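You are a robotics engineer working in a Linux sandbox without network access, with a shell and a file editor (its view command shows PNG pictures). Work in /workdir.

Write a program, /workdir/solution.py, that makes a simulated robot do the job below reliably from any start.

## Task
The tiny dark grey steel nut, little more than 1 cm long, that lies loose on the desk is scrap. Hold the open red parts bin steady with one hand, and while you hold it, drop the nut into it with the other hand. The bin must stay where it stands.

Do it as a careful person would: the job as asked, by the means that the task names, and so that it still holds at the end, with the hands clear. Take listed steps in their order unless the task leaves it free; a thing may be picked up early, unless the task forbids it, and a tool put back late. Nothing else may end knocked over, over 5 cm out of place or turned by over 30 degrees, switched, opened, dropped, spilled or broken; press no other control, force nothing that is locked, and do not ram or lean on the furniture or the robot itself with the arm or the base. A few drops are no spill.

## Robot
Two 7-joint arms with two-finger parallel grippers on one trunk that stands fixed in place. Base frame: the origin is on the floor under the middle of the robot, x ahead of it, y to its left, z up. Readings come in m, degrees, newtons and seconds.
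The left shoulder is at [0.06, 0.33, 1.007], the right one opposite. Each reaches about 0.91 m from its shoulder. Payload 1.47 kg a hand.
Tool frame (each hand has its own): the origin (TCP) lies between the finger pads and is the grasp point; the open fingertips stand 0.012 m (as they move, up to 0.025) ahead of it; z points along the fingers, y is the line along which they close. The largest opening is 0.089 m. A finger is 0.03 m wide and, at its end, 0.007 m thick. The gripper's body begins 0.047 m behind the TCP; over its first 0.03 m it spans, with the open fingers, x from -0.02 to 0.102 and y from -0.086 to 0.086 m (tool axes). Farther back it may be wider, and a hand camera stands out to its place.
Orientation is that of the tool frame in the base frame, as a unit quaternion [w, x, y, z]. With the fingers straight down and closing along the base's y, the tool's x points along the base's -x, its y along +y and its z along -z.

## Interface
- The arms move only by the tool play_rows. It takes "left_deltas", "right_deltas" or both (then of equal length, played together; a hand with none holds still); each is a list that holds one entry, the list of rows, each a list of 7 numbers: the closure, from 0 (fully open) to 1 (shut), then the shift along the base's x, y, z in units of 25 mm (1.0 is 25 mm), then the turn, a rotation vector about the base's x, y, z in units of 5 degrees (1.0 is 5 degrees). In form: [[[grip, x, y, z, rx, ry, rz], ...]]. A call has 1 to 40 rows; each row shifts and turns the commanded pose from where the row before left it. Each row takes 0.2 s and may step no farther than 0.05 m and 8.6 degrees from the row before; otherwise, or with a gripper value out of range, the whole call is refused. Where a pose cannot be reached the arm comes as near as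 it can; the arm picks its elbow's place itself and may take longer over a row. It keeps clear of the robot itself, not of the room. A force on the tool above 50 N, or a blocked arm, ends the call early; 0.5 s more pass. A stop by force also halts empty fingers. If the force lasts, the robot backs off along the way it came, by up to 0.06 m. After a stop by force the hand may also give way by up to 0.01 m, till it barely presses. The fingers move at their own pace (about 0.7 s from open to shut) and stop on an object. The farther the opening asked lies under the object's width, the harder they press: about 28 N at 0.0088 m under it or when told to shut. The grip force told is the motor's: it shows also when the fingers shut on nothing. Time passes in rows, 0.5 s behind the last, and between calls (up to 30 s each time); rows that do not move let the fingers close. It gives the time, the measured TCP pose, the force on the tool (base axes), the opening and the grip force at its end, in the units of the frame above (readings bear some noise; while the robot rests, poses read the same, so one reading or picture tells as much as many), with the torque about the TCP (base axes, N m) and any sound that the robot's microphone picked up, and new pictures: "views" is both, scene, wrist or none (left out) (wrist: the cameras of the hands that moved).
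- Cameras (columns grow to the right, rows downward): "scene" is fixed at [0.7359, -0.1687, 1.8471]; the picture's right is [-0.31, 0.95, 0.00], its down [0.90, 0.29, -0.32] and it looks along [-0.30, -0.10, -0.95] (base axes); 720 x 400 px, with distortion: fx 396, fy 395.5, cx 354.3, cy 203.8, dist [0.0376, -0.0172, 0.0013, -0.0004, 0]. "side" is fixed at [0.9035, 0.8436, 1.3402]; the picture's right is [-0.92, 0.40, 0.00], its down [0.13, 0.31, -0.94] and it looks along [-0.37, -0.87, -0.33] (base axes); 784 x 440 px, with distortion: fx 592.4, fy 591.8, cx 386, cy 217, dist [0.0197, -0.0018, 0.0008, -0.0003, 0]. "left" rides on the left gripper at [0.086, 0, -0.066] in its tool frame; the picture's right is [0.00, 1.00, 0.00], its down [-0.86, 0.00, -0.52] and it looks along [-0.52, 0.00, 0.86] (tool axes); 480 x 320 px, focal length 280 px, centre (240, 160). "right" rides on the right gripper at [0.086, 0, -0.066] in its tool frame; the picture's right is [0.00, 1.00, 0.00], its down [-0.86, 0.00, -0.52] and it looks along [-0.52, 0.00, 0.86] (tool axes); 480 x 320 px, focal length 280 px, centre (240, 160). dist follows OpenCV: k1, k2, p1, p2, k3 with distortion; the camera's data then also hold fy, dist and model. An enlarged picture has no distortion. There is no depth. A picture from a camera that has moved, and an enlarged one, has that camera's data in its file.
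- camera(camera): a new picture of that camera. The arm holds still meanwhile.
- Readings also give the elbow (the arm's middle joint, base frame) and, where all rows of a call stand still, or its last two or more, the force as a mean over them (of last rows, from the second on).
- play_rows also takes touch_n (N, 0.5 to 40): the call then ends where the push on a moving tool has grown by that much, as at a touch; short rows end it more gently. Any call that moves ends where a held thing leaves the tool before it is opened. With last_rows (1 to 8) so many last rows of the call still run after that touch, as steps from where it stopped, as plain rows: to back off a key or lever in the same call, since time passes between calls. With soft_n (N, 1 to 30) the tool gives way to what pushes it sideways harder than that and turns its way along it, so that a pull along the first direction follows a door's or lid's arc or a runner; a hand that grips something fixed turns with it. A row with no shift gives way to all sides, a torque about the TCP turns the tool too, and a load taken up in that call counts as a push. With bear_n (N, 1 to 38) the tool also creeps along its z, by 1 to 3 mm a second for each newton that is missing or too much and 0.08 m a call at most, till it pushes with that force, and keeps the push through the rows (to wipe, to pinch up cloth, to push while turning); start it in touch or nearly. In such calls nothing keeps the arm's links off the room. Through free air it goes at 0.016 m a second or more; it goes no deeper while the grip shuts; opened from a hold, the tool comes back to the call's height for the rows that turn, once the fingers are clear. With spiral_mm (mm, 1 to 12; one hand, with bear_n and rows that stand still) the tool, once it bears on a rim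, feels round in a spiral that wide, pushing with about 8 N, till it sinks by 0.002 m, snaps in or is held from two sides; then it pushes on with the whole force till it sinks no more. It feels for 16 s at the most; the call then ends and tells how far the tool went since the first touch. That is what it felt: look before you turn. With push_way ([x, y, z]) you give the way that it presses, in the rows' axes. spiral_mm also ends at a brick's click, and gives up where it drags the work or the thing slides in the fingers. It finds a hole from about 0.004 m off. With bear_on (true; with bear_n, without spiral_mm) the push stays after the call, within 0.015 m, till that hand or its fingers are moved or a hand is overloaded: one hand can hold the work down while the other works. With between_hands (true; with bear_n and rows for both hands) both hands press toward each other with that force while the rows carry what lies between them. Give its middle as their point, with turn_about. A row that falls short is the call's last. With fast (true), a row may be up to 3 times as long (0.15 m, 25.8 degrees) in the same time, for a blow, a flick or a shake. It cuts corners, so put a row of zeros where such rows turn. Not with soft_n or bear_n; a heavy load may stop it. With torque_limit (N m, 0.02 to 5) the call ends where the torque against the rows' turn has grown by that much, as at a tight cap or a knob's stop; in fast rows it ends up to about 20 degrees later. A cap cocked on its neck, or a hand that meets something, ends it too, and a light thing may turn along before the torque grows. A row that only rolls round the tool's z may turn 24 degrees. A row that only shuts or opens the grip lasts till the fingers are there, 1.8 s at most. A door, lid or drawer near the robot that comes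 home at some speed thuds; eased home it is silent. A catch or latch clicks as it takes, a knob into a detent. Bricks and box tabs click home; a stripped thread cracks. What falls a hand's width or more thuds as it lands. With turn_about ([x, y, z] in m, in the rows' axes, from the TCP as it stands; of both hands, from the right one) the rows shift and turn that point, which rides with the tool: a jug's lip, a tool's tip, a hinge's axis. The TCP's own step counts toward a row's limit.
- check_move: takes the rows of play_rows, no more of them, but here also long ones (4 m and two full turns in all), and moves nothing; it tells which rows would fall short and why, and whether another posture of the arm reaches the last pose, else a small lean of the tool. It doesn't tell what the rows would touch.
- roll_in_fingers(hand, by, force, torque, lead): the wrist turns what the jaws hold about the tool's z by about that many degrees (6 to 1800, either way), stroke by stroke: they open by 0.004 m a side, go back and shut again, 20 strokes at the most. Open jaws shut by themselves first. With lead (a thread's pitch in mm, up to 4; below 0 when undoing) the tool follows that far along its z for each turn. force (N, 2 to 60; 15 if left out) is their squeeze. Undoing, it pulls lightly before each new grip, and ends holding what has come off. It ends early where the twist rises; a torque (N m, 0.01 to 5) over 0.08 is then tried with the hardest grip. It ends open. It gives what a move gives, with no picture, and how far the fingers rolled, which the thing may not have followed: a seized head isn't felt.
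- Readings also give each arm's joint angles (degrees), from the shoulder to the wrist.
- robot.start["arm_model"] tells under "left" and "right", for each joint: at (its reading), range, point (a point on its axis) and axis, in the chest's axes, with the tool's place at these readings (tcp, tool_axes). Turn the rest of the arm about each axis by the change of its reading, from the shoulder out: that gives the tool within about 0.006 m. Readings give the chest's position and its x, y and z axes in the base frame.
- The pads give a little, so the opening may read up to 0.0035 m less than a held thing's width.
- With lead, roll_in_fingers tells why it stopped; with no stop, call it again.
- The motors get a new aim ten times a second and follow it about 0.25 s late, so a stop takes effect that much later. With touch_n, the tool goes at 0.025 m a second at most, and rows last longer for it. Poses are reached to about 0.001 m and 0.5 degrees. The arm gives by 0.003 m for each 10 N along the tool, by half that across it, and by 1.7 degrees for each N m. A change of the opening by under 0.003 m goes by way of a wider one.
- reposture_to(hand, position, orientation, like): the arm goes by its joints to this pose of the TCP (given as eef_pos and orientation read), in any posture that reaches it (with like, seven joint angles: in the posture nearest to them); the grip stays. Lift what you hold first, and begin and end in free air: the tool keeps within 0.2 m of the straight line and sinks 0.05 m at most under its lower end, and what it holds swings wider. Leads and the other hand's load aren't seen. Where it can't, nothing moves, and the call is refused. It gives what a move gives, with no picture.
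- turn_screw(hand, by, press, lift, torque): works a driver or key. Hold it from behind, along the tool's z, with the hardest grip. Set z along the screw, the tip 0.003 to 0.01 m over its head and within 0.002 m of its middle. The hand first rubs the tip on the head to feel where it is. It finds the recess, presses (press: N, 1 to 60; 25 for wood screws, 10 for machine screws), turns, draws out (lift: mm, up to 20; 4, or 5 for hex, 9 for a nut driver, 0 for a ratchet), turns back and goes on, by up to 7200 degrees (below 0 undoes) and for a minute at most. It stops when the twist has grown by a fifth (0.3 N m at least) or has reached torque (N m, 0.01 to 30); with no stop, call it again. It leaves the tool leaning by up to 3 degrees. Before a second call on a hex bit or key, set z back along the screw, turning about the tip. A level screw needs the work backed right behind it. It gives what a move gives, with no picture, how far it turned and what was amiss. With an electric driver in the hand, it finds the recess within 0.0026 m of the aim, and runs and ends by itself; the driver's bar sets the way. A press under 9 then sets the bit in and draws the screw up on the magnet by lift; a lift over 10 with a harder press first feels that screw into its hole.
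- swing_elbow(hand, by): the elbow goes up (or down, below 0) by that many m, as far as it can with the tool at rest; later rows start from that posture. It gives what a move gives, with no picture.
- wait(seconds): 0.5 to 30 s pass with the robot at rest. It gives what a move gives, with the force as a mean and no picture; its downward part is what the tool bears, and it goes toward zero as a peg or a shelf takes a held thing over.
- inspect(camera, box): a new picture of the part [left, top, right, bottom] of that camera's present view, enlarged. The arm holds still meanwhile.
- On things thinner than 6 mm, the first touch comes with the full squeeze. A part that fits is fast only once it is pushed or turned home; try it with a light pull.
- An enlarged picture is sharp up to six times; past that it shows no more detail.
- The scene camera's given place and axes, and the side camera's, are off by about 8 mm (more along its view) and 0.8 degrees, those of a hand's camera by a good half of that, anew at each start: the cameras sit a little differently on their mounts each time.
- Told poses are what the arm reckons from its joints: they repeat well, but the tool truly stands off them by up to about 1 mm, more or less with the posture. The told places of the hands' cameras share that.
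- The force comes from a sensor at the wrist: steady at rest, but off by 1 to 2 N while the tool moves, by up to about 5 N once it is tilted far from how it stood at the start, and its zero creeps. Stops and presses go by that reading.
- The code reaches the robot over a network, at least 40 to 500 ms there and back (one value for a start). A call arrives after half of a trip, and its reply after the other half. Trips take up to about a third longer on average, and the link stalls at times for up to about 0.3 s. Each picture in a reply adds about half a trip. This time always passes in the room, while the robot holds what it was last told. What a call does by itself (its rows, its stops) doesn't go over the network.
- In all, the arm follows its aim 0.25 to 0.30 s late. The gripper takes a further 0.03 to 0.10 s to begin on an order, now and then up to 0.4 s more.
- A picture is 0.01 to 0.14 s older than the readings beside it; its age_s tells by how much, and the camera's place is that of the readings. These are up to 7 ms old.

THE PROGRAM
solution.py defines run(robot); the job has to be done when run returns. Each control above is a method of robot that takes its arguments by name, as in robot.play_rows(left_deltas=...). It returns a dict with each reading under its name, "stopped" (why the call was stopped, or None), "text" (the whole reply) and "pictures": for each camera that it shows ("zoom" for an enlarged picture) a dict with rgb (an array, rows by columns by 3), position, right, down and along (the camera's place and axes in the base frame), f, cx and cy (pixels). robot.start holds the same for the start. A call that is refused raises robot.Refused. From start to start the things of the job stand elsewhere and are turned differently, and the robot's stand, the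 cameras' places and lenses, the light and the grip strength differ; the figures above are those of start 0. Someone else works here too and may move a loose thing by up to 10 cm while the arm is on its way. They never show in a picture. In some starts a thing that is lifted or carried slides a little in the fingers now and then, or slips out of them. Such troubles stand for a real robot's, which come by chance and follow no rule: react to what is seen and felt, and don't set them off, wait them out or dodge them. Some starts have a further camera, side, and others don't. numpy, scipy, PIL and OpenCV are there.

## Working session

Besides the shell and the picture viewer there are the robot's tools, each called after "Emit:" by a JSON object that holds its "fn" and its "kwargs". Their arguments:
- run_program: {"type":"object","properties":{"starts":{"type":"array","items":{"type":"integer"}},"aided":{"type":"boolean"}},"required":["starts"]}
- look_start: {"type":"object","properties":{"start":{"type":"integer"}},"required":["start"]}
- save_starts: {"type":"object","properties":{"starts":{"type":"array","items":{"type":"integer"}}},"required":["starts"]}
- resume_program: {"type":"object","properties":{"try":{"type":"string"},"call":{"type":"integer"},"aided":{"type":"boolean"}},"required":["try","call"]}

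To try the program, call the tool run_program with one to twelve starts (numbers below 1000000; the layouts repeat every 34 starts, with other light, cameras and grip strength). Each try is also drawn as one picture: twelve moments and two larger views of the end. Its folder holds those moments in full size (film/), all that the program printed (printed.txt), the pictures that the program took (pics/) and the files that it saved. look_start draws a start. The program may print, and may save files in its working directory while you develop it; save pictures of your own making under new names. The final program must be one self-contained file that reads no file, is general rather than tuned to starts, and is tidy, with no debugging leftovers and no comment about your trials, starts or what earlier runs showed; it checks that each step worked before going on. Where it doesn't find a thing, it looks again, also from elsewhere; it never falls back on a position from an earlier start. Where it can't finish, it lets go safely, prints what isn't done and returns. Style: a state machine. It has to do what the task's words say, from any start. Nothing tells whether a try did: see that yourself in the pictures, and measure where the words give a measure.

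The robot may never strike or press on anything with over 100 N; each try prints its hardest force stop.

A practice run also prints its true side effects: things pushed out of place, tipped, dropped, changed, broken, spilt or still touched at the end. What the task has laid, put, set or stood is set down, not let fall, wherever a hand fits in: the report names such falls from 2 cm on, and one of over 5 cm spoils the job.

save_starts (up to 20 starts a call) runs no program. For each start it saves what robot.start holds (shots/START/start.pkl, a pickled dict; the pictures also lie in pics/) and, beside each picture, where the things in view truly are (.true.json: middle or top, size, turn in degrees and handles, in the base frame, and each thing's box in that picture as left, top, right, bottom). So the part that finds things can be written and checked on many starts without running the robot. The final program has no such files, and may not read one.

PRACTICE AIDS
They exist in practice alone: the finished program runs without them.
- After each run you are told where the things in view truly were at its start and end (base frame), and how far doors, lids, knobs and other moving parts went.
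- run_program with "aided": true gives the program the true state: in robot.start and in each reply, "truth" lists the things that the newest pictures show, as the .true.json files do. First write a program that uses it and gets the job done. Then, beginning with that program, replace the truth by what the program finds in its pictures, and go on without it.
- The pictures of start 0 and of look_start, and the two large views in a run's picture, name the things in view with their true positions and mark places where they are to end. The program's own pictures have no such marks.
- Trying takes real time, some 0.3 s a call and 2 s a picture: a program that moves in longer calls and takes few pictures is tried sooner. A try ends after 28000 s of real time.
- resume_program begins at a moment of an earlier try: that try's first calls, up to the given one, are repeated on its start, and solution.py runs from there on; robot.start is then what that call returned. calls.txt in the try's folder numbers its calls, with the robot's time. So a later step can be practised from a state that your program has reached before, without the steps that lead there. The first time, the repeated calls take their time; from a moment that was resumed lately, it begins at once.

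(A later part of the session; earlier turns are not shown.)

```bash
cd /workdir && cat src/e_arm.py src/f_plan.py
```

```text
# ---------------------------------------------------------------- the arms' geometry

def turn(vectors):
    return Rotation.from_rotvec(vectors).as_matrix()


def orientation(heading, lean=0.0, bank=0.0):
    """Tool axes with the fingers down and the camera toward the heading. Lean swings the
    fingers toward the heading, bank swings them to its left."""
    angles = np.stack(np.broadcast_arrays(heading, -np.asarray(lean), np.pi + np.asarray(bank)), -1)
    return Rotation.from_euler("ZYX", angles).as_matrix()


def combinations(*choices):
    return np.array(list(itertools.product(*choices)), float).T


def shortfall(value, wanted):
    """0 where the value is as large as wanted, growing to 1 as it falls to zero."""
    return np.maximum(1 - value / wanted, 0) ** 2


def finger_balls(opening):
    """Balls (x, y, z, radius in the tool frame) that fill out the fingers."""
    tip, pad = tip_ahead(opening), opening / 2
    balls = [(x, pad + 0.0035, tip - back, 0.004) for x in (-0.012, 0, 0.012) for back in (0.004, 0.010)]
    balls += [(x, pad + 0.006, tip - back, 0.007) for x in (-0.010, 0.010) for back in (0.019, 0.030)]
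    return np.concatenate([np.array(balls) * [1, side, 1, 1] for side in (1, -1)])


def palm_balls(opening):
    """Balls that fill out the rest of the hand: links, body, camera and wrist."""
    tip, pad = tip_ahead(opening), opening / 2
    knuckle = np.interp(opening, (0.0, 0.027, 0.089), (0.052, 0.064, 0.086))
    paired = [(x, pad + 0.011, tip - 0.045, 0.010) for x in (-0.008, 0.008)]
    paired += [(0, pad + 0.026, tip - 0.062, 0.012), (0, knuckle - 0.009, tip - 0.073, 0.011)]
    paired += [(x, y, -0.059, 0.015) for x in (-0.011, 0.011) for y in (0.012, 0.037)]
    paired += [(0, 0.025, -0.085, 0.031), (0, 0.020, -0.115, 0.035), (0, 0.012, -0.142, 0.039)]
    single = [(-0.042, 0, -0.092, 0.021), (-0.042, 0, -0.111, 0.021), (0.092, 0, -0.084, 0.023),
              (0.068, 0, -0.104, 0.012), (0.050, 0, -0.118, 0.012)]
    single += [(0, 0, z, 0.047) for z in (-0.17, -0.21, -0.25)]
    return np.concatenate([paired, np.array(paired) * [1, -1, 1, 1], single])


def place_balls(balls, positions, rotations):
    """The tool-frame balls at each of several tool poses, in the base frame."""
    centres = positions[:, None] + balls[:, :3] @ rotations.transpose(0, 2, 1)
    return np.concatenate([centres, np.broadcast_to(balls[:, 3:], centres.shape[:2] + (1,))], -1)


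def hand_balls(opening, positions, rotations):
    return place_balls(np.concatenate([finger_balls(opening), palm_balls(opening)]), positions, rotations)


def gap_to_bin(balls, pose):
    """The least distance between each set of balls and the bin's walls."""
    local = to_local(pose, balls[..., :3]).astype(np.float32)
    gaps = [np.linalg.norm(np.maximum(np.abs(local - middle.astype(np.float32)) - half.astype(np.float32), 0), axis=-1)
            for middle, half in BIN_OBSTACLE]
    return (np.min(gaps, 0) - balls[..., 3]).min(-1)


def gap_between(balls, others):
    """The least distance between each set of balls and one other set."""
    flat = balls.reshape(-1, 4)
    return ((cdist(flat[:, :3], others[:, :3]) - others[:, 3]).min(1) - flat[:, 3]).reshape(balls.shape[:-1]).min(-1)


class Arm:
    """Kinematics of one arm, for many postures at a time. Angles in radians."""

    def __init__(self, start, side):
        model = start["arm_model"][side]
        chest, frame = np.array(start["chest position"]), np.array(start["chest axes"])
        self.reference = np.radians(model["at"])
        self.limits = np.radians(model["range"])
        self.points = chest + np.array(model["point"]) @ frame
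        self.axes = unit(np.array(model["axis"]) @ frame)
        self.tcp = chest + np.array(model["tcp"]) @ frame
        self.tool = Rotation.from_matrix((np.array(model["tool_axes"]) @ frame).T).as_matrix()
        self.shoulder = self.points[1]
        self.length = np.linalg.norm(np.diff(self.points[[1, 3, 5]], axis=0), axis=-1).sum()

    def forward(self, joints):
        """TCP positions, tool axes, and the joints' places and axes."""
        rotation, shift = np.tile(np.eye(3), (len(joints), 1, 1)), np.zeros((len(joints), 3))
        points, axes = [], []
        for point, axis, angles in zip(self.points, self.axes, (joints - self.reference).T):
            points.append(rotation @ point + shift)
            axes.append(rotation @ axis)
            rotation = rotation @ turn(angles[:, None] * axis)
            shift = points[-1] - rotation @ point
        return rotation @ self.tcp + shift, rotation @ self.tool, np.stack(points, 1), np.stack(axes, 1)

    def bearing(self, points):
        return np.arctan2(points[..., 1] - self.shoulder[1], points[..., 0] - self.shoulder[0])

    def may_reach(self, positions, rotations):
        """A quick test that rules out poses far beyond the arm's length."""
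        return np.linalg.norm(positions - WRIST_LENGTH * rotations[..., 2] - self.shoulder, axis=-1) < self.length + 0.08

    def inverse(self, positions, rotations):
        """Joints with the elbow straight up for each pose, and whether they reach it within their ranges."""
        joints = np.tile(np.radians([0.0, 35.0, 0.0, 110.0, 0.0, 60.0, 0.0]), (len(positions), 1))
        joints[:, 0] = np.sign(self.axes[0, 2]) * self.bearing(positions - WRIST_LENGTH * rotations[..., 2])
        _, seed, _, axes = self.forward(joints)
        joints[:, 6] = np.arctan2(np.sum(np.cross(seed[..., 0], rotations[..., 0]) * axes[:, 6], -1),
                                  np.sum(seed[..., 0] * rotations[..., 0], -1))
        low, high = (self.limits + JOINT_MARGIN * np.array([1, -1])).T
        reached, open_cases = np.zeros(len(joints), bool), np.arange(len(joints))
        for _ in range(30):
            position, rotation, points, axes = self.forward(joints[open_cases])
            twist = Rotation.from_matrix(rotations[open_cases] @ rotation.transpose(0, 2, 1)).as_rotvec()
            error = np.concatenate([positions[open_cases] - position, 0.3 * twist], -1)
            jacobian = np.concatenate([np.cross(axes, position[:, None] - points), 0.3 * axes], -1)
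            jacobian[:, 2] = 0
            normal = jacobian.transpose(0, 2, 1) @ jacobian + 2e-5 * np.eye(6)
            step = (jacobian @ np.linalg.solve(normal, error[..., None]))[..., 0]
            joints[open_cases] += step * np.minimum(1, 0.35 / (np.abs(step).max(1, keepdims=True) + 1e-9))
            joints[:, :6] = np.clip(joints[:, :6], low[:6], high[:6])
            close = np.linalg.norm(error, axis=-1) < 3e-4
            reached[open_cases[close]] = True
            open_cases = open_cases[~close]
            if not len(open_cases):
                break
        joints[:, 6] = wrap(joints[:, 6])
        return joints, reached & (joints[:, 6] > low[6]) & (joints[:, 6] < high[6]) & (self.slack(joints) > 0.001)

    def slack(self, joints):
        """How much farther the wrist could go from the shoulder."""
        points = self.forward(joints)[2]
        return self.length - np.linalg.norm(points[:, 5] - points[:, 1], axis=-1)

    def strain(self, joints):
        """A cost for postures that are nearly stretched or have a much turned wrist."""
        return 1.5 * shortfall(self.slack(joints), 0.03) + shortfall(np.pi - np.abs(joints[:, 6]), 0.9) + 0.3 * joints[:, 4] ** 2

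    def link_balls(self, joints):
        """Balls that fill out the upper arm, the forearm and the wrist."""
        _, _, points, axes = self.forward(joints)
        shoulder, elbow, wrist = points[:, 1], points[:, 3], points[:, 5]
        balls = [(shoulder + (elbow - shoulder) * share, 0.075) for share in (0.0, 0.33, 0.66, 1.0)]
        balls += [(elbow + (wrist - elbow) * share, 0.062) for share in (0.2, 0.4, 0.6, 0.8)]
        balls += [(wrist + axes[:, 5] * aside, 0.05) for aside in (-0.025, 0.025)]
        return np.stack([np.column_stack([centre, np.full(len(joints), radius)]) for centre, radius in balls], 1)

    def balls(self, joints, opening):
        return np.concatenate([hand_balls(opening, *self.forward(joints)[:2]), self.link_balls(joints)], 1)


# ---------------------------------------------------------------- choosing poses

class Options:
    """Candidate tool poses with a cost each, narrowed down step by step."""

    def __init__(self, **columns):
        self.__dict__.update(columns)

    def __len__(self):
        return len(self.cost)

    def __getitem__(self, which):
        return Options(**{name: column[which] for name, column in self.__dict__.items()})

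    def best_first(self, count=None):
        return self[np.argsort(self.cost)[:count]]

    def backed(self, distance):
        """The TCP positions that far back along the fingers."""
        return self.position - distance * self.rotation[..., 2]

    def within_reach(self, arm, back=0.0):
        """Those that the arm reaches, also from that far back along the fingers."""
        kept = self[arm.may_reach(self.position, self.rotation)]
        if len(kept):
            kept.joints, there = arm.inverse(kept.position, kept.rotation)
            kept.entry, before = arm.inverse(kept.backed(back), kept.rotation) if back else (kept.joints, there)
            kept.cost = kept.cost + arm.strain(kept.joints)
            kept = kept[there & before & (np.abs(kept.entry - kept.joints).max(1) < 1.5)]
        return kept

    def clear_of(self, gaps, least, wanted, weight=1.0):
        """Those with the least gap needed, at a cost where it is smaller than wanted."""
        self.cost = self.cost + weight * shortfall(gaps - least, wanted - least)
        return self[gaps > least]

    def clear_of_bin(self, pose, balls, backs, least, wanted, weight=1.0):
        kept = self
        kept.bin_gap = np.full(len(kept), np.inf)
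        for back in backs:
            kept.bin_gap = np.minimum(kept.bin_gap, gap_to_bin(place_balls(balls, kept.backed(back), kept.rotation), pose))
            kept = kept[kept.bin_gap > least]
        return kept.clear_of(kept.bin_gap, least, wanted, weight)

    def clear_of_arm(self, arm, opening, others):
        if not len(self) or others is None:
            return self
        gaps = [gap_between(arm.balls(joints, opening), others) for joints in (self.joints, self.entry)]
        return self.clear_of(np.min(gaps, 0), ARM_GAP, 0.07, 3.0)


def look_options(arm, target, distance, others, past=None):
    """Poses from which the hand camera has the target in the middle of its picture, past the walls of that bin."""
    swing, lean = combinations(np.radians(np.arange(-90, 91, 15)), np.radians([0, 15, 30, 45, 55, 65]))
    rotation = orientation(arm.bearing(target) + swing, lean)
    position = target - rotation @ (CAMERA_PLACE + distance * CAMERA_AXIS)
    options = Options(position=position, rotation=rotation, cost=0.4 * swing ** 2 + 2 * (lean - np.radians(28)) ** 2)
    if past is not None:
        options.cost += 0.6 * shortfall(ray_gaps(past, BIN_OBSTACLE, target, rotation @ CAMERA_AXIS) + 0.02, 0.04)
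    return options.within_reach(arm).clear_of_arm(arm, FULL_OPENING, others).best_first()


def hold_pose(pose, wall, along, facing, lean):
    """The tool pinching a long wall of the bin from above."""
    rotation = orientation(pose[3] + facing * np.pi / 2, lean)
    place = np.stack(np.broadcast_arrays(wall * (HALF_W - WALL / 2), along, BIN_HEIGHT - HOLD_DEPTH), -1)
    return to_base(pose, place) - tip_ahead(WALL) * rotation[..., 2], rotation


def hold_options(arm, pose):
    grips = combinations((-1, 1), BETWEEN_RIBS, (-1, 1), np.radians([-25, -15, 0, 15, 25, 35]))
    position, rotation = hold_pose(pose, *grips)
    options = Options(position=position, rotation=rotation, grip=grips.T, cost=1.5 * grips[3] ** 2)
    options = options.clear_of_bin(pose, palm_balls(HOLD_OPENING), (0.0,), 0.004, 0.008)
    return options.within_reach(arm, HOLD_APPROACH)


def drop_options(arm, pose):
    """Poses with the fingertips low over the bin's floor and the hand clear of its walls."""
    across, along, height, quarter, lean, bank = combinations(
        (-0.03, -0.015, 0, 0.015, 0.03), np.linspace(-0.075, 0.075, 7), (0.012, 0.026, 0.040, 0.075, 0.12),
        np.arange(4), np.radians([-15, 0, 15, 30]), np.radians([-20, -10, 0, 10, 20]))
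    rotation = orientation(pose[3] + quarter * np.pi / 2, lean, bank)
    tips = to_base(pose, np.stack([across, along, WALL + height], -1))
    cost = 30 * height + 4 * (height > 0.045) + 1.5 * (lean ** 2 + bank ** 2) + 5 * np.abs(across) + 2 * np.abs(along)
    options = Options(position=tips - tip_ahead(NUT_OPENING) * rotation[..., 2], rotation=rotation, cost=cost, height=height)
    options = options[arm.may_reach(options.position, options.rotation) & over_bin(pose, tips - DROP_APPROACH * rotation[..., 2], -0.015)]
    balls = np.concatenate([finger_balls(NUT_OPENING)[::3], palm_balls(NUT_OPENING)])
    options = options.clear_of_bin(pose, balls, np.arange(0, DROP_APPROACH, 0.025), 0.009, 0.022, 1.5)
    return options.within_reach(arm, DROP_APPROACH).best_first()


def fall_risk(points, pose, desk, shoulder):
    """How hard it would be to fetch the nut again from below each of these points."""
    distance, away = away_from_bin(pose, points)
    at_wall = distance < 0.035
    facing = np.sum(away * unit((shoulder - points) * LEVEL), -1)
    room = desk.distance_at(points + 0.04 * away * at_wall[..., None])
    return (distance > 0) * (at_wall * (3 - 2 * facing) + shortfall(room, 0.04) * (1 + 3 * at_wall))


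def carry_options(arm, joints, drops, pose, desk, others):
    """The drops, each by way of several gates outside the bin's walls, and by none. Their
    cost includes the way there, which should lead over bare desk and squarely across a wall."""
    gates = [(side * (HALF_W + BESIDE_BIN), along, 0) for side in (-1, 1) for along in (-0.08, 0, 0.08)]
    gates += [(across, side * (HALF_L + BESIDE_BIN), 0) for side in (-1, 1) for across in (-0.04, 0, 0.04)]
    which, gate = combinations(range(len(drops)), range(len(gates) + 1)).astype(int)
    options = drops[which]
    ahead = tip_ahead(NUT_WIDTH) * options.rotation[..., 2]
    options.over = options.backed((WALL + options.height - BIN_HEIGHT - CROSSING)[:, None] / options.rotation[:, 2:, 2])
    over = options.over + ahead
    outside = to_base(pose, gates)[gate - 1] * LEVEL + over * UP
    start = np.where((gate > 0)[:, None], outside, over)
    options.entry, reached = arm.inverse(start - ahead, options.rotation)
    shares = np.linspace(0, 1, 50)[:, None]
    positions, rotations = arm.forward((joints + shares * (options.entry - joints)[:, None]).reshape(-1, 7))[:2]
    arcs = (positions + tip_ahead(NUT_WIDTH) * rotations[..., 2]).reshape(len(options), -1, 3)
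    for way, weight in ((arcs, 25), (start[:, None] + shares * (over - start)[:, None], 12)):
        lengths = np.linalg.norm(np.diff(way, axis=1), axis=-1)
        options.cost = options.cost + np.sum(lengths * (1 + weight * fall_risk(way[:, 1:], pose, desk, arm.shoulder)), 1)
    options.cost += 0.25 * np.abs(options.entry - joints).max(1)
    midway = gap_between(hand_balls(NUT_OPENING, (start + over) / 2 - ahead, options.rotation), others)
    return options[reached & (midway > ARM_GAP)].clear_of_arm(arm, NUT_OPENING, others).best_first()


def pick_pose(nut, heading, lean, slide):
    """The tool with its fingertips on the desk and the lowest part of its pads at the nut,
    or that far past it toward the heading."""
    rotation = orientation(heading, lean)
    slope = np.maximum(np.tan(np.abs(lean)), 1e-6)
    side = np.where(lean < 0, -1.0, 1.0)
    inset = side * (np.minimum(NUT_BLOCK / slope, 2 * FINGER_HALF_WIDTH) - NUT_BLOCK * slope) / 2 - slide
    corner = np.stack(np.broadcast_arrays(-side * FINGER_HALF_WIDTH, 0.0, tip_ahead(NUT_OPENING)), -1)
    forward = np.stack(np.broadcast_arrays(np.cos(heading), np.sin(heading), 0.0), -1)
    return nut[:3] - inset[..., None] * forward - (rotation @ corner[..., None])[..., 0], rotation


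def pick_options(arm, nut, pose, desk=None, others=None):
    """Grips of the nut: square to it, centred and upright where reach and room allow."""
    skew, lean, slide = combinations(np.radians(np.arange(0, 360, 5)), PICK_LEANS, (-0.011, 0, 0.011))
    pinch = np.column_stack([nut[3] + skew, lean, slide])
    cost = (2.5 * np.sin(2 * skew) ** 2 + 0.4 * np.sin(skew) ** 2 + 2.5 * lean ** 2 + 0.5 * (lean != 0) + 0.8 * (lean < 0)
            + 0.8 * (slide != 0) + 0.15 * np.abs(wrap(nut[3] + skew - arm.bearing(nut))))
    position, rotation = pick_pose(nut, *pinch.T)
    options = Options(position=position, rotation=rotation, cost=cost, pinch=pinch)[(slide == 0) | (lean == 0)]
    balls = np.concatenate([finger_balls(NUT_OPENING), palm_balls(NUT_OPENING)])
    options = options.clear_of_bin(pose, balls, np.arange(0, PICK_APPROACH, 0.025), 0.003, 0.025, 3.0)
    options.cost += 1.0 * hidden_by_bin(pose, nut[:3], options.backed(0.04) + options.rotation @ CAMERA_PLACE)
    if desk is not None and len(options):
        gaps = [desk.gap(place_balls(balls, options.backed(back), options.rotation)) for back in (0.0, 0.02)]
        options.cost += 6 * shortfall(np.min(gaps, 0) + 0.004, 0.016)
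        for spot in (options.position + options.rotation @ CAMERA_PLACE, options.backed(PICK_APPROACH)):
            options.cost += 0.5 * shortfall(desk.distance_at(spot), 0.02)
    options = options.within_reach(arm, PICK_APPROACH)
    if len(options):
        options = options.clear_of(gap_to_bin(arm.link_balls(options.joints), pose), 0.005, 0.03)
    return options.clear_of_arm(arm, NUT_OPENING, others).best_first()


def rake_options(arm, nut, pose, desk, others):
    """Poses with the shut fingers tilted toward the bin's wall and their low edge over the desk, as
    far behind the nut as the wall allows. "further" is how far they may feel their way on toward it."""
    away = away_from_bin(pose, nut[:3])[1]
    side, lean, bank = combinations((-1, 1), np.radians([-25, -12, 0, 12, 25, 35]), np.radians([32, 38, 45]))
    rotation = orientation(np.arctan2(away[1], away[0]) + side * np.pi / 2, lean, side * bank)
    edge = np.column_stack([-0.009 * np.sign(lean), 0.007 * side, np.full(len(side), tip_ahead(0))])
    position = nut[:3] + HOVER * UP - (rotation @ edge[..., None])[..., 0]
    balls = np.concatenate([finger_balls(0), palm_balls(0)])
    room = gap_to_bin(place_balls(balls, position + BESIDE_BIN * away - HOVER * UP, rotation), pose) - BESIDE_BIN
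    behind = np.minimum(room - 0.006, 0.010)
    options = Options(position=position - behind[:, None] * away, rotation=rotation, further=np.minimum(0.010 - behind, 0.010),
                      cost=200 * (0.010 - behind) + 4 * lean ** 2)
    lowered = place_balls(balls, options.position - HOVER * UP + 0.02 * away, rotation)
    palm = lowered[:, len(finger_balls(0)):]
    options.cost += 6 * shortfall(desk.gap(lowered) + 0.004, 0.016)
    options = options[((palm[..., 2] - palm[..., 3]).min(1) > nut[2] + 0.006) & (behind > -0.016)]
    return options.within_reach(arm, PICK_APPROACH).clear_of_arm(arm, 0.0, others).best_first()


def rank_holds(holder, dropper, pose, nut):
    """The holder's options, each with the cost of the best drop and pick that it leaves room for."""
    holds, drops = hold_options(holder, pose), drop_options(dropper, pose)
    if not len(holds) or not len(drops):
        return holds[:0]
    drops = drops[np.unique(np.geomspace(1, len(drops), 500).astype(int) - 1)]
    drop_balls = dropper.balls(drops.joints, NUT_OPENING)[:, len(finger_balls(0)):]
    picks = pick_options(dropper, nut, pose)[:60] if nut is not None else []
    for i, balls in enumerate(holder.balls(holds.joints, HOLD_OPENING)[:, len(finger_balls(0)):]):
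        gaps = gap_between(drop_balls, balls) - ARM_GAP
        holds.cost[i] += np.min(np.where(gaps > 0.005, drops.cost + 3 * shortfall(gaps, 0.05), np.inf))
        if len(picks):
            gaps = gap_between(dropper.balls(picks.entry, FULL_OPENING), balls) - ARM_GAP
            holds.cost[i] += np.min(picks.cost + 3 * shortfall(gaps, 0.12) + OUT_OF_REACH * (gaps < 0))
        elif nut is not None:
            holds.cost[i] += OUT_OF_REACH + 100 * np.linalg.norm(nut[:3] - dropper.shoulder)
    return holds[np.isfinite(holds.cost)].best_first()
```

```bash
cd /workdir && cat src/g_hand.py; cat shim.py
```

```text
# ---------------------------------------------------------------- moving a hand

ROW_TIME, ROW_SHIFT, ROW_TURN, MOST_ROWS = 0.2, 0.025, np.radians(5), 40


class Halted(Exception):
    """A move did not get where it was to go."""


class Hand:
    """One arm with its gripper and camera."""

    def __init__(self, robot, side, readings):
        self.robot, self.side, self.readings = robot, side, readings
        self.arm = Arm(robot.start, side)
        self.camera = HandCamera()
        self.asked = FULL_OPENING
        self.camera.calibrate(robot.start["pictures"][side], self.pose, self.opening)

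    def read(self, name):
        return np.array(self.readings[f"{self.side}_{name}"], float)

    @property
    def pose(self):
        return self.read("eef_pos"), Rotation.from_quat(np.roll(self.read("orientation"), -1)).as_matrix()

    @property
    def joints(self):
        return np.radians(self.read("joint angles"))

    @property
    def opening(self):
        return float(self.read("opening"))

    @property
    def fingertips(self):
        position, rotation = self.pose
        return position + tip_ahead(self.opening) * rotation[:, 2]

    def balls(self):
        return self.arm.balls(self.joints[None], self.opening)[0]

    def call(self, control, **arguments):
        reply = getattr(self.robot, control)(**arguments)
        self.readings.update({name: value for name, value in reply.items() if name.startswith(("left_", "right_"))})
        return reply

    def deltas(self, steps):
        closure = float(np.clip(1 - self.asked / FULL_OPENING, 0, 1))
        return {f"{self.side}_deltas": [[[closure, *map(float, step)] for step in steps]]}

    def play(self, steps, **options):
        """Play the steps and let the arm settle. Returns why it was stopped, if it was."""
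        steps = list(steps) + [np.zeros(6)] * 2
        for first in range(0, len(steps), MOST_ROWS):
            stopped = self.call("play_rows", **self.deltas(steps[first:first + MOST_ROWS]), **options)["stopped"]
            if stopped:
                return stopped
        return None

    def set_opening(self, opening):
        self.asked = opening
        self.play([np.zeros(6)])

    @staticmethod
    def steps_along(path, speed, eased=True):
        """Rows for a path, which gives tool poses for shares from 0 to 1."""
        def steps(shares):
            positions, rotations = path(shares)
            turns = Rotation.from_matrix(rotations[1:] @ rotations[:-1].transpose(0, 2, 1)).as_rotvec()
            return np.diff(positions, axis=0), turns

        shifts, turns = (np.linalg.norm(part, axis=-1).max() * 20 for part in steps(np.linspace(0, 1, 21)))
        count = max(shifts / (speed * ROW_TIME), turns / np.radians(7)) * (1.5 if eased else 1)
        shares = np.linspace(0, 1, max(1, int(np.ceil(count))) + 1)
        shifts, turns = steps(shares ** 2 * (3 - 2 * shares) if eased else shares)
        return np.hstack([shifts / ROW_SHIFT, turns / ROW_TURN])

    def line_to(self, position, rotation):
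        start, axes = self.pose
        twist = Rotation.from_matrix(rotation @ axes.T).as_rotvec()
        return lambda shares: (start + shares[:, None] * (position - start), turn(shares[:, None] * twist) @ axes)

    def arc_to(self, joints):
        """The path that the tool takes when all joints turn evenly."""
        first = self.joints
        offset = self.pose[0] - self.arm.forward(first[None])[0][0]

        def path(shares):
            positions, rotations = self.arm.forward(first + shares[:, None] * (joints - first))[:2]
            return positions + (1 - shares[:, None]) * offset, rotations
        return path

    def can_follow(self, path):
        steps = self.steps_along(path, 0.2, eased=False)[:MOST_ROWS]
        return "fall short" not in self.robot.check_move(**self.deltas(steps))["text"]

    def follow(self, path, speed, **options):
        goal = path(np.ones(1))[0][0]
        stopped = self.play(self.steps_along(path, speed, eased=not options), **options)
        missed = np.linalg.norm(self.pose[0] - goal)
        if missed > 0.006 or stopped and missed > 0.002:
            raise Halted(stopped or f"the {self.side} hand fell short by {missed:.3f} m")

    def move(self, position, rotation=None, speed=0.12, **options):
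        self.follow(self.line_to(position, self.pose[1] if rotation is None else rotation), speed, **options)

    def back_off(self, distance, speed=0.12):
        position, rotation = self.pose
        self.move(position - distance * rotation[:, 2], speed=speed)

    def feel(self, shift):
        """Go that way slowly until something is felt. Returns whether something was."""
        position, rotation = self.pose
        steps = self.steps_along(self.line_to(position + shift, rotation), 0.006, eased=False)
        return self.play(steps, touch_n=3.0) is not None

    def reposture(self, joints):
        positions, rotations = self.arm.forward(joints[None])[:2]
        quaternion = np.roll(Rotation.from_matrix(rotations[0]).as_quat(), 1)
        try:
            self.call("reposture_to", hand=self.side, position=positions[0].tolist(),
                      orientation=quaternion.tolist(), like=np.degrees(joints).tolist())
        except self.robot.Refused:
            self.follow(self.arc_to(joints), 0.2)
        self.play([])
        if np.linalg.norm(self.pose[0] - positions[0]) > 0.01:
            raise Halted(f"the {self.side} arm did not reach its posture")

    def look(self):
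        picture = self.robot.camera(camera=self.side)["pictures"][self.side]
        if self.opening > FULL_OPENING - 0.002:
            self.camera.calibrate(picture, self.pose, self.opening)
        return self.camera.view(picture, self.pose, self.opening)

    def look_closely(self, view, point, size):
        """An enlarged picture of a patch that size around the point."""
        box = box_around(view, point, size)
        picture = self.robot.inspect(camera=self.side, box=box)["pictures"]["zoom"]
        return self.camera.view(picture, self.pose, self.opening)


def box_around(view, point, size):
    half = np.array([view.width / view.height, 1]) * max(
        view.height / 12, min(size / 2 * view.f[0] / np.linalg.norm(point - view.origin), view.height / 2 - 1))
    middle = np.clip(view.project(point), half, [view.width, view.height] - half)
    return [int(round(value)) for value in (*(middle - half), *(middle + half))]


# ---- development shim
import pickle as _p, time as _t, traceback as _tb
_LOG=[]
class _Spy:
    def __init__(s,r): s._r=r; s.start=r.start; s.Refused=r.Refused; s.clock=0
    def __getattr__(s,n):
        f=getattr(s._r,n)
        def g(**k):
            try: r=f(**k)
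            except s.Refused as e:
                _LOG.append(('refused',n,k,str(e))); raise
            s.clock=r.get('clock',s.clock)
            _LOG.append(('call',n,k,r)); return r
        return g
_lines=[]
def _note(*a):
    t=' '.join(str(np.round(x,4).tolist()) if isinstance(x,(np.ndarray,float)) else str(x) for x in a); _lines.append(t); _LOG.append(('note',t))
def _wrap(name):
    f=getattr(Job,name)
    def g(self,*a,**k):
        if name in _STATES: _note(f'>> {name} t={self.robot.clock} call={sum(x[0]=="call" for x in _LOG)}')
        r=f(self,*a,**k)
        if name not in _STATES: _note('  ',name,r, self.bin if 'bin' in name else self.nut)
        _LOG.append(('state',name,dict(bin=None if self.bin is None else self.bin.copy(),nut=None if self.nut is None else self.nut.copy(),holder=self.holder.side,pinch=self.pinch,grip=self.grip,cams={h.side:(h.camera.shift,h.camera.roll) for h in self.hands})))
        return r
    g.__name__=name; setattr(Job,name,g)
_STATES=[n for n in 'survey search_bin choose_hands sight_bin hold_bin sight_nut search_nut widen_search rake_nut change_hold approach_nut grip_nut carry_nut nut_lost drop_nut check_bin recover finish'.split() if hasattr(Job,n)]
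for _n in _STATES+['bin_still_there','nut_still_there','bin_is_held']: _wrap(_n)
_fit_nut=fit_nut
def fit_nut(*a,**k):
    r=_fit_nut(*a,**k); _note('     fit_nut',r[0],r[1]); _LOG.append(('fit',a[1].copy(),(r[0].copy(),r[1]))); return r
_go=Job.go_to_entry
def _go2(self,hand,options,speed):
    j0=hand.joints; o=_go(self,hand,options,speed)
    _LOG.append(('option',hand.side,j0,None if o is None else dict(o.__dict__),self.desk.distance.astype(np.float16)))
    _note('   option',len(options),None if o is None else float(o.cost)); return o
Job.go_to_entry=_go2
_print=print
def print(*a): _note('PRINT',*a); _print(*a)
def run(robot):
    try:
        job=Job(_Spy(robot))
        if '_tweak' in globals(): _tweak(job)
        job.run()
    except Exception:
        _note(_tb.format_exc()); _print(_tb.format_exc()[-600:])
    _p.dump((robot.start,_LOG),open('log.pkl','wb')); open('trace.txt','w').write('\n'.join(_lines)+'\n')
```

```bash
cd /workdir && sed -n 1,260p src/h_job.py
```

```text
# ---------------------------------------------------------------- the job

class Job:
    """The state machine. Each state is a method that returns the next state, or None at the end."""
    MOST_VISITS = {"survey": 5, "change_hold": 3, "sight_nut": 60, "search_nut": 60}
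    USUAL_VISITS = 14

    def __init__(self, robot):
        self.robot = robot
        readings = dict(robot.start)
        self.hands = [Hand(robot, side, readings) for side in ("left", "right")]
        self.holder, self.picker = self.hands
        self.fixed_cameras = [name for name in ("scene", "side") if name in robot.start["pictures"]]
        self.level = USUAL_DESK_HEIGHT
        self.bin = self.nut = self.grip = self.pinch = self.fell_at = None
        self.desk = Desk()
        self.sightings, self.sight_lines, self.places, self.failed_headings = [], [], [], []
        self.search_round = 0
        self.bin_stayed = self.holding = self.carrying = self.done = False
        self.visits = {}

    def run(self):
        state = self.survey
        while state is not None:
            name = state.__name__
            self.visits[name] = self.visits.get(name, 0) + 1
            if self.visits[name] > self.MOST_VISITS.get(name, self.USUAL_VISITS):
                print(f"Giving up: too many tries at {name}.")
                break
            try:
                state = state()
            except (Halted, self.robot.Refused) as trouble:
                print(f"{name}: {trouble}")
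                state = self.recover
        self.finish()

    # ---- getting about

    def other(self, hand):
        return self.hands[hand is self.hands[0]]

    def way_is_clear(self, hand, joints, floor):
        """Whether an even turn of the joints keeps off the other arm, the bin and the height given."""
        balls = hand.arm.balls(np.linspace(hand.joints, joints, 25), hand.opening)
        gaps = [(gap_between(balls, self.other(hand).balls()), ARM_GAP - 0.005),
                ((balls[..., 2] - balls[..., 3]).min(1) - floor, 0.0)]
        if self.bin is not None:
            gaps.append((gap_to_bin(balls, self.bin), 0.006))
        return all(gap.min() >= min(least, gap[0] - 0.001) for gap, least in gaps)

    def park(self, hand):
        """Take an empty hand up and back to its own side, out of the cameras' and the other hand's way."""
        self.rise(hand)
        position = hand.arm.shoulder * [1, 1.15, 0] + [0.30, 0, self.level + 0.38]
        joints = hand.arm.inverse(position[None], orientation(np.zeros(1)))[0][0]
        if np.abs(joints - hand.joints).max() > 0.05:
            hand.reposture(joints)

    def rise(self, hand):
        """Lift a hand until its fingers are above the bin's rim: back along
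        them, or straight up where the arm is too short for that."""
        lacking = self.level + BIN_HEIGHT + 0.04 - hand.fingertips[2]
        if lacking > 0.005:
            position, rotation = hand.pose
            back = min(lacking / -rotation[2, 2], PICK_APPROACH) * rotation[:, 2] * LEVEL
            for share in (1.0, 0.5, 0.0):
                path = hand.line_to(position + lacking * UP - share * back, rotation)
                if np.linalg.norm(back) < 0.02 or hand.can_follow(path):
                    break
            hand.follow(path, 0.12)

    def look_at(self, hand, target, distance, past=None):
        """Bring an empty hand's camera over the target. Returns its view, or None if it can't get there."""
        self.rise(hand)
        if hand.asked < FULL_OPENING:
            hand.set_opening(FULL_OPENING)
        floor = self.level + BIN_HEIGHT + 0.02
        for by_way_of_park in (False, True):
            for extra in (0.0, 0.06):
                others = self.other(hand).balls()
                for option in look_options(hand.arm, target, distance + extra, others, past)[:25]:
                    if self.way_is_clear(hand, option.joints, floor):
                        hand.reposture(option.joints)
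                        return hand.look()
            if not by_way_of_park:
                self.park(hand)
        return None

    def go_to_entry(self, hand, options, speed):
        """Go to where the best of the options that has a clear way begins. Returns that option."""
        for option in options[:40]:
            if self.way_is_clear(hand, option.entry, self.level + 0.06):
                path = hand.arc_to(option.entry)
                if hand.can_follow(path):
                    hand.follow(path, speed)
                    return option
        return None

    def let_go_of_bin(self):
        if self.holding:
            self.holder.set_opening(HOLD_OPENING)
            self.holding = False
            self.holder.back_off(HOLD_APPROACH + 0.02, speed=0.08)

    # ---- looking

    def fixed_views(self):
        return [View(self.robot.camera(camera=name)["pictures"][name]) for name in self.fixed_cameras]

    def within_reach(self, point):
        return any(np.linalg.norm(point - hand.arm.shoulder) < FARTHEST for hand in self.hands)

    def specks_in(self, views):
        """Spots in the fixed cameras' views that may be the nut and lie within an arm's reach."""
        found = [(score * weight, point) for view, weight in zip(views, (1.0, 0.7))
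                 for score, point in find_specks(view, self.desk.mask(view, self.bin), self.level)]
        return [point for _, point in distinct(found, 0.05) if self.within_reach(point)]

    def places_on_desk(self):
        """Places from which to search the desk, those near where the nut or the bin was seen first."""
        centre = (self.bin if self.nut is None else self.nut)[:3]
        places = [(-np.linalg.norm(place - centre), place) for place in self.desk.open_places() if self.within_reach(place)]
        return [place for _, place in distinct(places, 0.18)]

    def places_in_bin(self):
        places = to_base(self.bin, [[0, -0.05, 0], [0, 0.05, 0]])
        return list(places[np.argsort(np.linalg.norm(places - self.fell_at, axis=-1))])

    def nearer_hand(self, point):
        return min(self.hands, key=lambda hand: np.linalg.norm(point - hand.arm.shoulder))

    def bin_still_there(self):
        """Look from the holding hand; if the bin is where it was, sharpen its pose with this view too."""
        sighting = BinSighting(self.holder.look())
        if not sighting.agrees(self.bin):
            return False
        self.sightings.append(sighting)
        fits = [fit_bin(self.sightings, self.bin + [0, 0, 0, flip], 0.01, (2.5, 0.8)) for flip in (0, np.pi)]
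        turned = np.diff([sum(s.quality(fit) for s in self.sightings) for fit in fits])[0] > 0
        self.bin = fits[int(turned)]
        if turned:
            self.grip = self.grip * [-1, -1, -1, 1]
        self.level = self.bin[2]
        return True

    def bin_is_held(self):
        hand = self.holder
        return self.holding and 0.3 * WALL < hand.opening < 2 * WALL and hand.read("finger_force") > 5

    def nut_is_held(self):
        return NUT_BLOCK - 0.0015 < self.picker.opening < np.hypot(NUT_LENGTH, NUT_WIDTH) + 0.002

    def spot_nut(self, hand, aim):
        """Look down at a place, from a second side if need be. Returns the nut's pose or None, and the view."""
        views, best, to_beat = [], (None, None), LIKELY_NUT
        for aside in (0.0, 0.08):
            view = self.look_at(hand, aim + aside * unit((aim - self.bin[:3]) * LEVEL), 0.30, self.bin)
            if view is None:
                continue
            view.hide(self.other(hand).balls())
            views.append(view)
            self.desk.add(view, self.bin)
            for point in self.spots_in(views, aim):
                close_view = hand.look_closely(view, point, 0.06)
                pose, clearness = fit_nut(close_view, point)
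                if clearness > to_beat and self.may_be_nut(close_view, pose, clearness):
                    best, to_beat = (pose, view), clearness
                    if clearness > SURELY_NUT:
                        return best
        return best

    def spots_in(self, views, aim):
        """What is worth a closer look in the last of these views."""
        spots = self.desk.spots(views[-1], self.bin)
        if self.fell_at is not None:
            in_bin = spots_in_bin(views[-1], self.bin)
            spots = in_bin + spots if over_bin(self.bin, aim) else spots + in_bin
            if len(views) == 2:
                spots += [point for point in raised_spots(views, self.level) if np.linalg.norm(point - self.fell_at) < 0.15
                          and self.desk.surrounds(point) and not over_bin(self.bin, point, 0.005)][:3]
        return [point for _, point in distinct([(-rank, point) for rank, point in enumerate(spots)], 0.006)]

    def may_be_nut(self, view, pose, clearness):
        """Rule out the bin's own corners and the tips of tools."""
        if over_bin(self.bin, pose[:3]):
            return clearness > SURELY_NUT and shows_floor(view, self.bin, view.project(pose[:3]))
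        return over_bin(self.bin, pose[:3], 0.02) or not ends_a_rod(view, pose)

    def nut_still_there(self):
        """Look from the picking hand, if the bin isn't in the way; if the nut is about where it was, update its pose."""
        view, point = self.picker.look(), self.nut[:3]
        if hidden_by_bin(self.bin, point, view.origin):
            return True
        if not view.inside(view.project(point), 10):
            return False
        pose, clearness = fit_nut(self.picker.look_closely(view, point, 0.04), point, self.nut[3] + np.radians([-8, 0, 8]))
        if clearness < 0.7 * LIKELY_NUT:
            return False
        self.sight_lines.append((view.origin, pose[:3]))
        self.nut = np.append(meeting_point(self.sight_lines, self.sight_lines[0][1][2]), pose[3])
        return True

    def ways_to_pick(self):
        """The grips of the nut, best first; those like one that has failed come later."""
        on_desk = self.nut[2] < self.level + 0.006
        options = pick_options(self.picker.arm, self.nut, self.bin, self.desk if on_desk else None, self.holder.balls())
        for heading in self.failed_headings:
            options.cost += 0.5 * (np.abs(wrap(options.pinch[:, 0] - heading)) < 0.4)
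        return options.best_first()

    def ways_to_rake(self):
        if away_from_bin(self.bin, self.nut[:3])[0] > BESIDE_BIN - 0.01 or self.visits.get("rake_nut", 0) > MOST_RAKES:
            return []
        return rake_options(self.picker.arm, self.nut, self.bin, self.desk, self.holder.balls())

    # ---- states

    def survey(self):
        """Find the bin and the nut roughly, with the fixed cameras."""
        if self.visits["survey"] == 1:
            views = [View(self.robot.start["pictures"][name]) for name in self.fixed_cameras]
        else:
            for hand in self.hands:
                if not (self.carrying and hand is self.picker):
                    self.park(hand)
            views = self.fixed_views()
        fits = [BinSighting(view).locate(self.level, 0.008) for view in views]
        good = [pose for pose, overlap in fits if overlap > 0.8]
        if not good:
            return self.survey if self.visits["survey"] == 1 else self.search_bin
        self.bin = good[0]
        self.level = self.bin[2]
        if self.nut is None:
            self.nut = next((np.append(point, 0.0) for point in self.specks_in(views)), None)
        if not self.desk.bare.any():
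            views[0].hide(np.concatenate([hand.balls() for hand in self.hands]))
            self.desk.add(views[0], self.bin)
        return self.sight_bin if self.carrying else self.choose_hands

    def search_bin(self):
        """The fixed cameras don't show the bin: sweep the desk with the hand cameras."""
        self.bin = None
        for place in combinations((0.6, 0.8), (0.0, -0.25, 0.25), (self.level,)).T:
            hand = self.nearer_hand(place)
            if self.carrying and hand is self.picker:
                continue
            view = self.look_at(hand, place, 0.42)
            pose, overlap = BinSighting(view).locate(self.level, 0.02) if view else (None, 0.0)
            self.park(hand)
            if overlap > 0.8:
                self.bin = pose
                return self.sight_bin if self.carrying else self.choose_hands
        print("The bin was not found.")
        return None

    def choose_hands(self):
        """Give the bin to one hand and the nut to the other, whichever way round suits their reach."""
        costs = [min(rank_holds(hand.arm, self.other(hand).arm, self.bin, self.nut).cost, default=np.inf)
```

```bash
cd /workdir && sed -n 260,500p src/h_job.py
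```

```text
        costs = [min(rank_holds(hand.arm, self.other(hand).arm, self.bin, self.nut).cost, default=np.inf)
                 for hand in self.hands]
        self.holder = self.hands[int(np.argmin(costs))] if min(costs) < np.inf else self.nearer_hand(self.bin[:3])
        self.picker = self.other(self.holder)
        self.park(self.picker)
        return self.sight_bin

    def sight_bin(self):
        """Measure the bin's pose, and with it the desk's height, from above."""
        view = self.look_at(self.holder, self.bin[:3] + UP * BIN_HEIGHT, 0.28)
        if view is None:
            return self.survey
        sighting = BinSighting(view)
        pose, overlap = sighting.locate(self.level, 0.03)
        if overlap < 0.8:
            return self.survey
        shift = np.linalg.norm(pose[:2] - self.bin[:2])
        self.bin_stayed = bool(self.sightings) and shift < 0.004
        self.bin, self.sightings = pose, [sighting]
        if shift > 0.05:
            return self.sight_bin if self.carrying else self.choose_hands
        self.level = pose[2]
        self.desk.add(view, pose)
        return self.hold_bin

    def hold_bin(self):
        """Come down astride a long wall, centre on it and pinch it."""
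        hand = self.holder
        options = rank_holds(hand.arm, self.picker.arm, self.bin, None if self.carrying else self.nut)
        hand.set_opening(HOLD_OPENING)
        option = self.go_to_entry(hand, options, 0.18)
        if option is None:
            return self.survey
        self.grip = option.grip
        for back, guard in ((HOLD_DEPTH + 0.016, {}), (0.0, {"touch_n": 4.0}), (0.0, {})):
            if not self.bin_still_there() and not self.bin_stayed:
                return self.sight_bin
            position, rotation = hold_pose(self.bin, *self.grip)
            hand.move(position - back * rotation[:, 2], rotation, speed=0.06, **guard)
        self.holding = True
        hand.set_opening(0.0)
        if not self.bin_is_held():
            self.let_go_of_bin()
            return self.sight_bin
        return self.carry_nut if self.carrying else self.sight_nut

    def sight_nut(self):
        """Look at the nut from above and make sure that it is the nut. If it lies in the bin, the job is done."""
        if self.nut is None:
            return self.search_nut
        aim = np.append(self.nut[:2], self.level)
        hand = self.picker if self.holding else self.nearer_hand(aim)
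        if not self.holding:
            self.park(self.other(hand))
        pose, view = self.spot_nut(hand, aim)
        if pose is None:
            return self.search_nut
        self.nut, self.places, self.search_round = pose, [], 0
        if over_bin(self.bin, pose[:3]):
            self.done = True
            return None
        if not self.holding:
            return self.choose_hands
        if np.linalg.norm(pose[:2] - aim[:2]) > 0.10:
            return self.sight_nut
        self.sight_lines = [(view.origin, pose[:3])]
        return self.approach_nut

    def search_nut(self):
        """The nut isn't where it was expected: take the next place to look."""
        if not self.places:
            return self.widen_search
        self.nut = np.append(self.places.pop(0), 0.0)
        return self.sight_nut

    def widen_search(self):
        """List places to look: first what the fixed cameras show; then, with both arms
        out of the way, also the bin's inside and the whole desk."""
        self.search_round += 1
        if self.search_round > 3:
            print("The nut was not found.")
            return None
        self.park(self.picker)
        if self.search_round == 1:
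            self.places = self.specks_in(self.fixed_views())[:2]
            return self.search_nut
        self.let_go_of_bin()
        self.park(self.holder)
        if self.fell_at is not None:
            self.places = self.places_in_bin() + [self.fell_at]
        self.places += self.specks_in(self.fixed_views())[:3] + self.places_on_desk()
        return self.search_nut

    def approach_nut(self):
        """Bring the parted fingers close over the nut, looking at each stage."""
        hand = self.picker
        options = self.ways_to_pick()
        if min(options.cost, default=np.inf) > POOR_GRIP and len(self.ways_to_rake()):
            return self.rake_nut
        hand.set_opening(NUT_OPENING)
        option = self.go_to_entry(hand, options, 0.18)
        if option is None:
            return self.change_hold
        self.pinch = option.pinch
        self.failed_headings.append(option.pinch[0])
        by_feel = len(self.failed_headings) % 3 == 0
        if not self.nut_still_there() and not by_feel:
            return self.sight_nut
        position, rotation = pick_pose(self.nut, *self.pinch)
        hand.move(position - 0.025 * rotation[:, 2] + HOVER * UP, rotation)
        return self.grip_nut if self.nut_still_there() or by_feel else self.sight_nut

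    def rake_nut(self):
        """The nut lies too near the bin for a good grip: draw it out with the shut fingertips."""
        hand = self.picker
        hand.set_opening(0.0)
        option = self.go_to_entry(hand, self.ways_to_rake(), 0.18)
        if option is None:
            return self.change_hold
        distance, away = away_from_bin(self.bin, self.nut[:3])
        stroke = np.arange(0.01, BESIDE_BIN + 0.011 - distance, 0.005)[:, None] * away
        stroke = stroke[np.cumprod(self.desk.distance_at(self.nut[:3] + stroke[1:]) > 0.025).sum()]
        hand.move(option.backed(0.04), option.rotation)
        hand.move(option.position, option.rotation, speed=0.025, touch_n=4.0)
        if option.further > 0.001:
            hand.feel(-option.further * away)
            hand.move(hand.pose[0] + 0.001 * away)
        if hand.feel(-2 * HOVER * UP):
            hand.move(hand.pose[0] - 0.0007 * UP)
            hand.move(hand.pose[0] + stroke, speed=0.025)
            self.nut[:3] += stroke
        return self.sight_nut

    def change_hold(self):
        """The picking hand can't get at the nut: free both hands and share the work out anew."""
        self.rise(self.picker)
        self.let_go_of_bin()
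        self.park(self.holder)
        return self.choose_hands

    def grip_nut(self):
        """Go down around the nut until the fingertips touch what it lies on, shut them and lift."""
        hand = self.picker
        position, rotation = pick_pose(self.nut, *self.pinch)
        hand.move(position + HOVER * UP, rotation, speed=0.025, touch_n=4.0)
        if not hand.feel(-2 * HOVER * UP):
            return self.sight_nut
        hand.set_opening(0.0)
        if not self.nut_is_held():
            hand.set_opening(NUT_OPENING)
            return self.sight_nut
        self.carrying, self.failed_headings = True, []
        hand.move(hand.pose[0] + 0.01 * UP, speed=0.03)
        hand.back_off(PICK_APPROACH - 0.01, speed=0.10)
        return self.carry_nut

    def carry_nut(self):
        """Take the nut up to the held bin, slowly across its wall and down toward its floor."""
        hand, others = self.picker, self.holder.balls()
        if not self.nut_is_held():
            return self.nut_lost
        drops = drop_options(hand.arm, self.bin).clear_of_arm(hand.arm, NUT_OPENING, others)
        option = None
        if len(drops) and self.bin_is_held():
            drops.cost += 0.1 * np.abs(drops.entry - hand.joints).max(1)
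            options = carry_options(hand.arm, hand.joints, drops.best_first(24), self.bin, self.desk, others)
            option = self.go_to_entry(hand, options, 0.15)
        if option is None:
            self.let_go_of_bin()
            return self.sight_bin
        for position, pace in ((option.over, {"speed": 0.06}), (option.position, {"speed": 0.025, "touch_n": 6.0})):
            if not self.nut_is_held():
                return self.nut_lost
            hand.move(position, option.rotation, **pace)
        return self.drop_nut

    def drop_nut(self):
        """Let the nut go, if the other hand still has the bin. The next state looks for it in there."""
        hand = self.picker
        if not self.bin_is_held():
            self.rise(hand)
            return self.carry_nut
        hand.set_opening(NUT_OPENING)
        self.expect_nut_below(hand.fingertips)
        return self.sight_nut

    def nut_lost(self):
        """The nut has left the fingers, somewhat before the place where that was noticed."""
        print("The nut slipped out of the fingers.")
        way_back = (self.nut[:3] - self.picker.fingertips) * LEVEL
        self.expect_nut_below(self.picker.fingertips + unit(way_back) * min(0.05, np.linalg.norm(way_back)))
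        return self.sight_nut

    def expect_nut_below(self, point):
        self.carrying = False
        self.fell_at = np.append(point[:2], self.level)
        self.nut = np.append(self.fell_at, 0.0)
        if over_bin(self.bin, point, 0.08):
            self.places = self.places_in_bin()

    def recover(self):
        """After a move that went wrong: get clear, then go on from what is still true."""
        if self.carrying and not self.nut_is_held():
            return self.nut_lost
        self.rise(self.picker)
        if not self.holding:
            self.rise(self.holder)
            return self.survey
        return self.carry_nut if self.carrying else self.sight_nut

    def put_nut_back(self):
        """Set a nut that is still in the fingers down where it was taken from."""
        hand = self.picker
        if self.carrying and self.nut_is_held():
            self.rise(hand)
            option = self.go_to_entry(hand, self.ways_to_pick(), 0.15)
            if option is not None:
                hand.move(option.position + HOVER * UP, option.rotation)
                hand.feel(-2 * HOVER * UP)
                hand.set_opening(NUT_OPENING)
                self.carrying = False

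    def finish(self):
        """Let go of everything, take the hands clear and tell how it went."""
        for step in (self.put_nut_back, lambda: self.park(self.picker), self.let_go_of_bin, lambda: self.park(self.holder)):
            try:
                step()
            except (Halted, self.robot.Refused) as trouble:
                print(f"While getting clear: {trouble}")
        print("Done: the nut is in the bin." if self.done else "Not done: the nut was not seen in the bin.")


def run(robot):
    Job(robot).run()
```

Emit:
{"fn": "run_program", "kwargs": {"starts": [14,20], "aided": true}}

```text
start 14: the program ran to its end; ended at 192 s after 102 calls; force stops 0; side effects: none; picture: runs/011_start14/film.png
truly, at the start (base frame, m): slot nut middle [0.635, -0.29, 0.753], turned 76.0 degrees; reject bin middle [0.589, -0.038, 0.812], turned -155.0 degrees
truly, at the end (base frame, m): slot nut middle [0.594, -0.005, 0.758], turned 107.0 degrees; reject bin middle [0.59, -0.036, 0.812], turned -154.0 degrees; panel clamp knob middle [0.376, -0.581, 0.794], turned to -0.0 degrees (shut 0.0, open 180.0); conveyor clamp knob middle [0.324, -0.581, 0.794], turned to 0.0 degrees (shut 0.0, open 180.0); emergency stop switch middle [0.411, -0.49, 0.725], slid to 0.0 (shut 0.0, open 0.006); green start button middle [0.282, -0.554, 0.746], slid to -0.0 (shut 0.0, open 0.002); red stop button middle [0.249, -0.554, 0.746], slid to -0.0 (shut 0.0, open 0.002); mode key switch middle [0.249, -0.527, 0.727], turned to 0.0 degrees (shut 0.0, open 90.0); grey reset button middle [0.282, -0.544, 0.72], slid to -0.0 (shut 0.0, open 0.002)
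truly, parts that move: panel clamp knob turns from 0 (shut) to 180 (open) degrees: -0 at the start, -0 to -0 on the way, -0 at the end; conveyor clamp knob turns from 0 (shut) to 180 (open) degrees: 0 at the start, 0 to 0 on the way, 0 at the end; emergency stop switch slides from 0 (shut) to 6 (open) mm: 0 at the start, 0 to 0 on the way, 0 at the end; green start button slides from 0 (shut) to 2 (open) mm: -0 at the start, -0 to -0 on the way, -0 at the end; red stop button slides from 0 (shut) to 2 (open) mm: -0 at the start, -0 to -0 on the way, -0 at the end; mode key switch turns from 0 (shut) to 90 (open) degrees: 0 at the start, 0 to 0 on the way, 0 at the end; handling clamp knob turns from 0 (shut) to 180 (open) degrees: 0 at the start, 0 to 0 on the way, 0 at the end; feed clamp knob turns from 0 (shut) to 180 (open) degrees: -0 at the start, -0 to -0 on the way, -0 at the end
carry_nut: let go at d=0.0161
The nut slipped out of the fingers.
Done: the nut is in the bin.

start 20: the program ran to its end; ended at 243 s after 122 calls; force stops 0; side effects: none; picture: runs/011_start20/film.png
truly, at the start (base frame, m): slot nut middle [0.821, -0.361, 0.753], turned 159.0 degrees; reject bin middle [0.636, -0.151, 0.812], turned 154.0 degrees; panel clamp knob middle [0.426, -0.581, 0.794], turned to -0.0 degrees (shut 0.0, open 180.0); conveyor clamp knob middle [0.374, -0.581, 0.794], turned to 0.0 degrees (shut 0.0, open 180.0)
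truly, at the end (base frame, m): slot nut middle [0.639, -0.182, 0.758], turned -121.0 degrees; reject bin middle [0.637, -0.15, 0.812], turned 154.0 degrees; conveyor clamp knob middle [0.374, -0.581, 0.794], turned to 0.0 degrees (shut 0.0, open 180.0); panel clamp knob middle [0.426, -0.581, 0.794], turned to -0.0 degrees (shut 0.0, open 180.0); green start button middle [0.332, -0.554, 0.746], slid to -0.0 (shut 0.0, open 0.002); red stop button middle [0.299, -0.554, 0.746], slid to -0.0 (shut 0.0, open 0.002); emergency stop switch middle [0.461, -0.49, 0.725], slid to 0.0 (shut 0.0, open 0.006); mode key switch middle [0.299, -0.527, 0.727], turned to 0.0 degrees (shut 0.0, open 90.0); grey reset button middle [0.332, -0.544, 0.72], slid to -0.0 (shut 0.0, open 0.002)
truly, parts that move: panel clamp knob turns from 0 (shut) to 180 (open) degrees: -0 at the start, -0 to -0 on the way, -0 at the end; conveyor clamp knob turns from 0 (shut) to 180 (open) degrees: 0 at the start, 0 to 0 on the way, 0 at the end; green start button slides from 0 (shut) to 2 (open) mm: -0 at the start, -0 to -0 on the way, -0 at the end; red stop button slides from 0 (shut) to 2 (open) mm: -0 at the start, -0 to -0 on the way, -0 at the end; emergency stop switch slides from 0 (shut) to 6 (open) mm: 0 at the start, 0 to 0 on the way, 0 at the end; mode key switch turns from 0 (shut) to 90 (open) degrees: 0 at the start, 0 to 0 on the way, 0 at the end; laptop's lid turns from 0 (shut) to 130 (open) degrees: -0 at the start, -0 to -0 on the way, -0 at the end; feed clamp knob turns from 0 (shut) to 180 (open) degrees: -0 at the start, -0 to -0 on the way, -0 at the end
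carry_nut: let go at d=0.0040
The nut slipped out of the fingers.
Done: the nut is in the bin.
```

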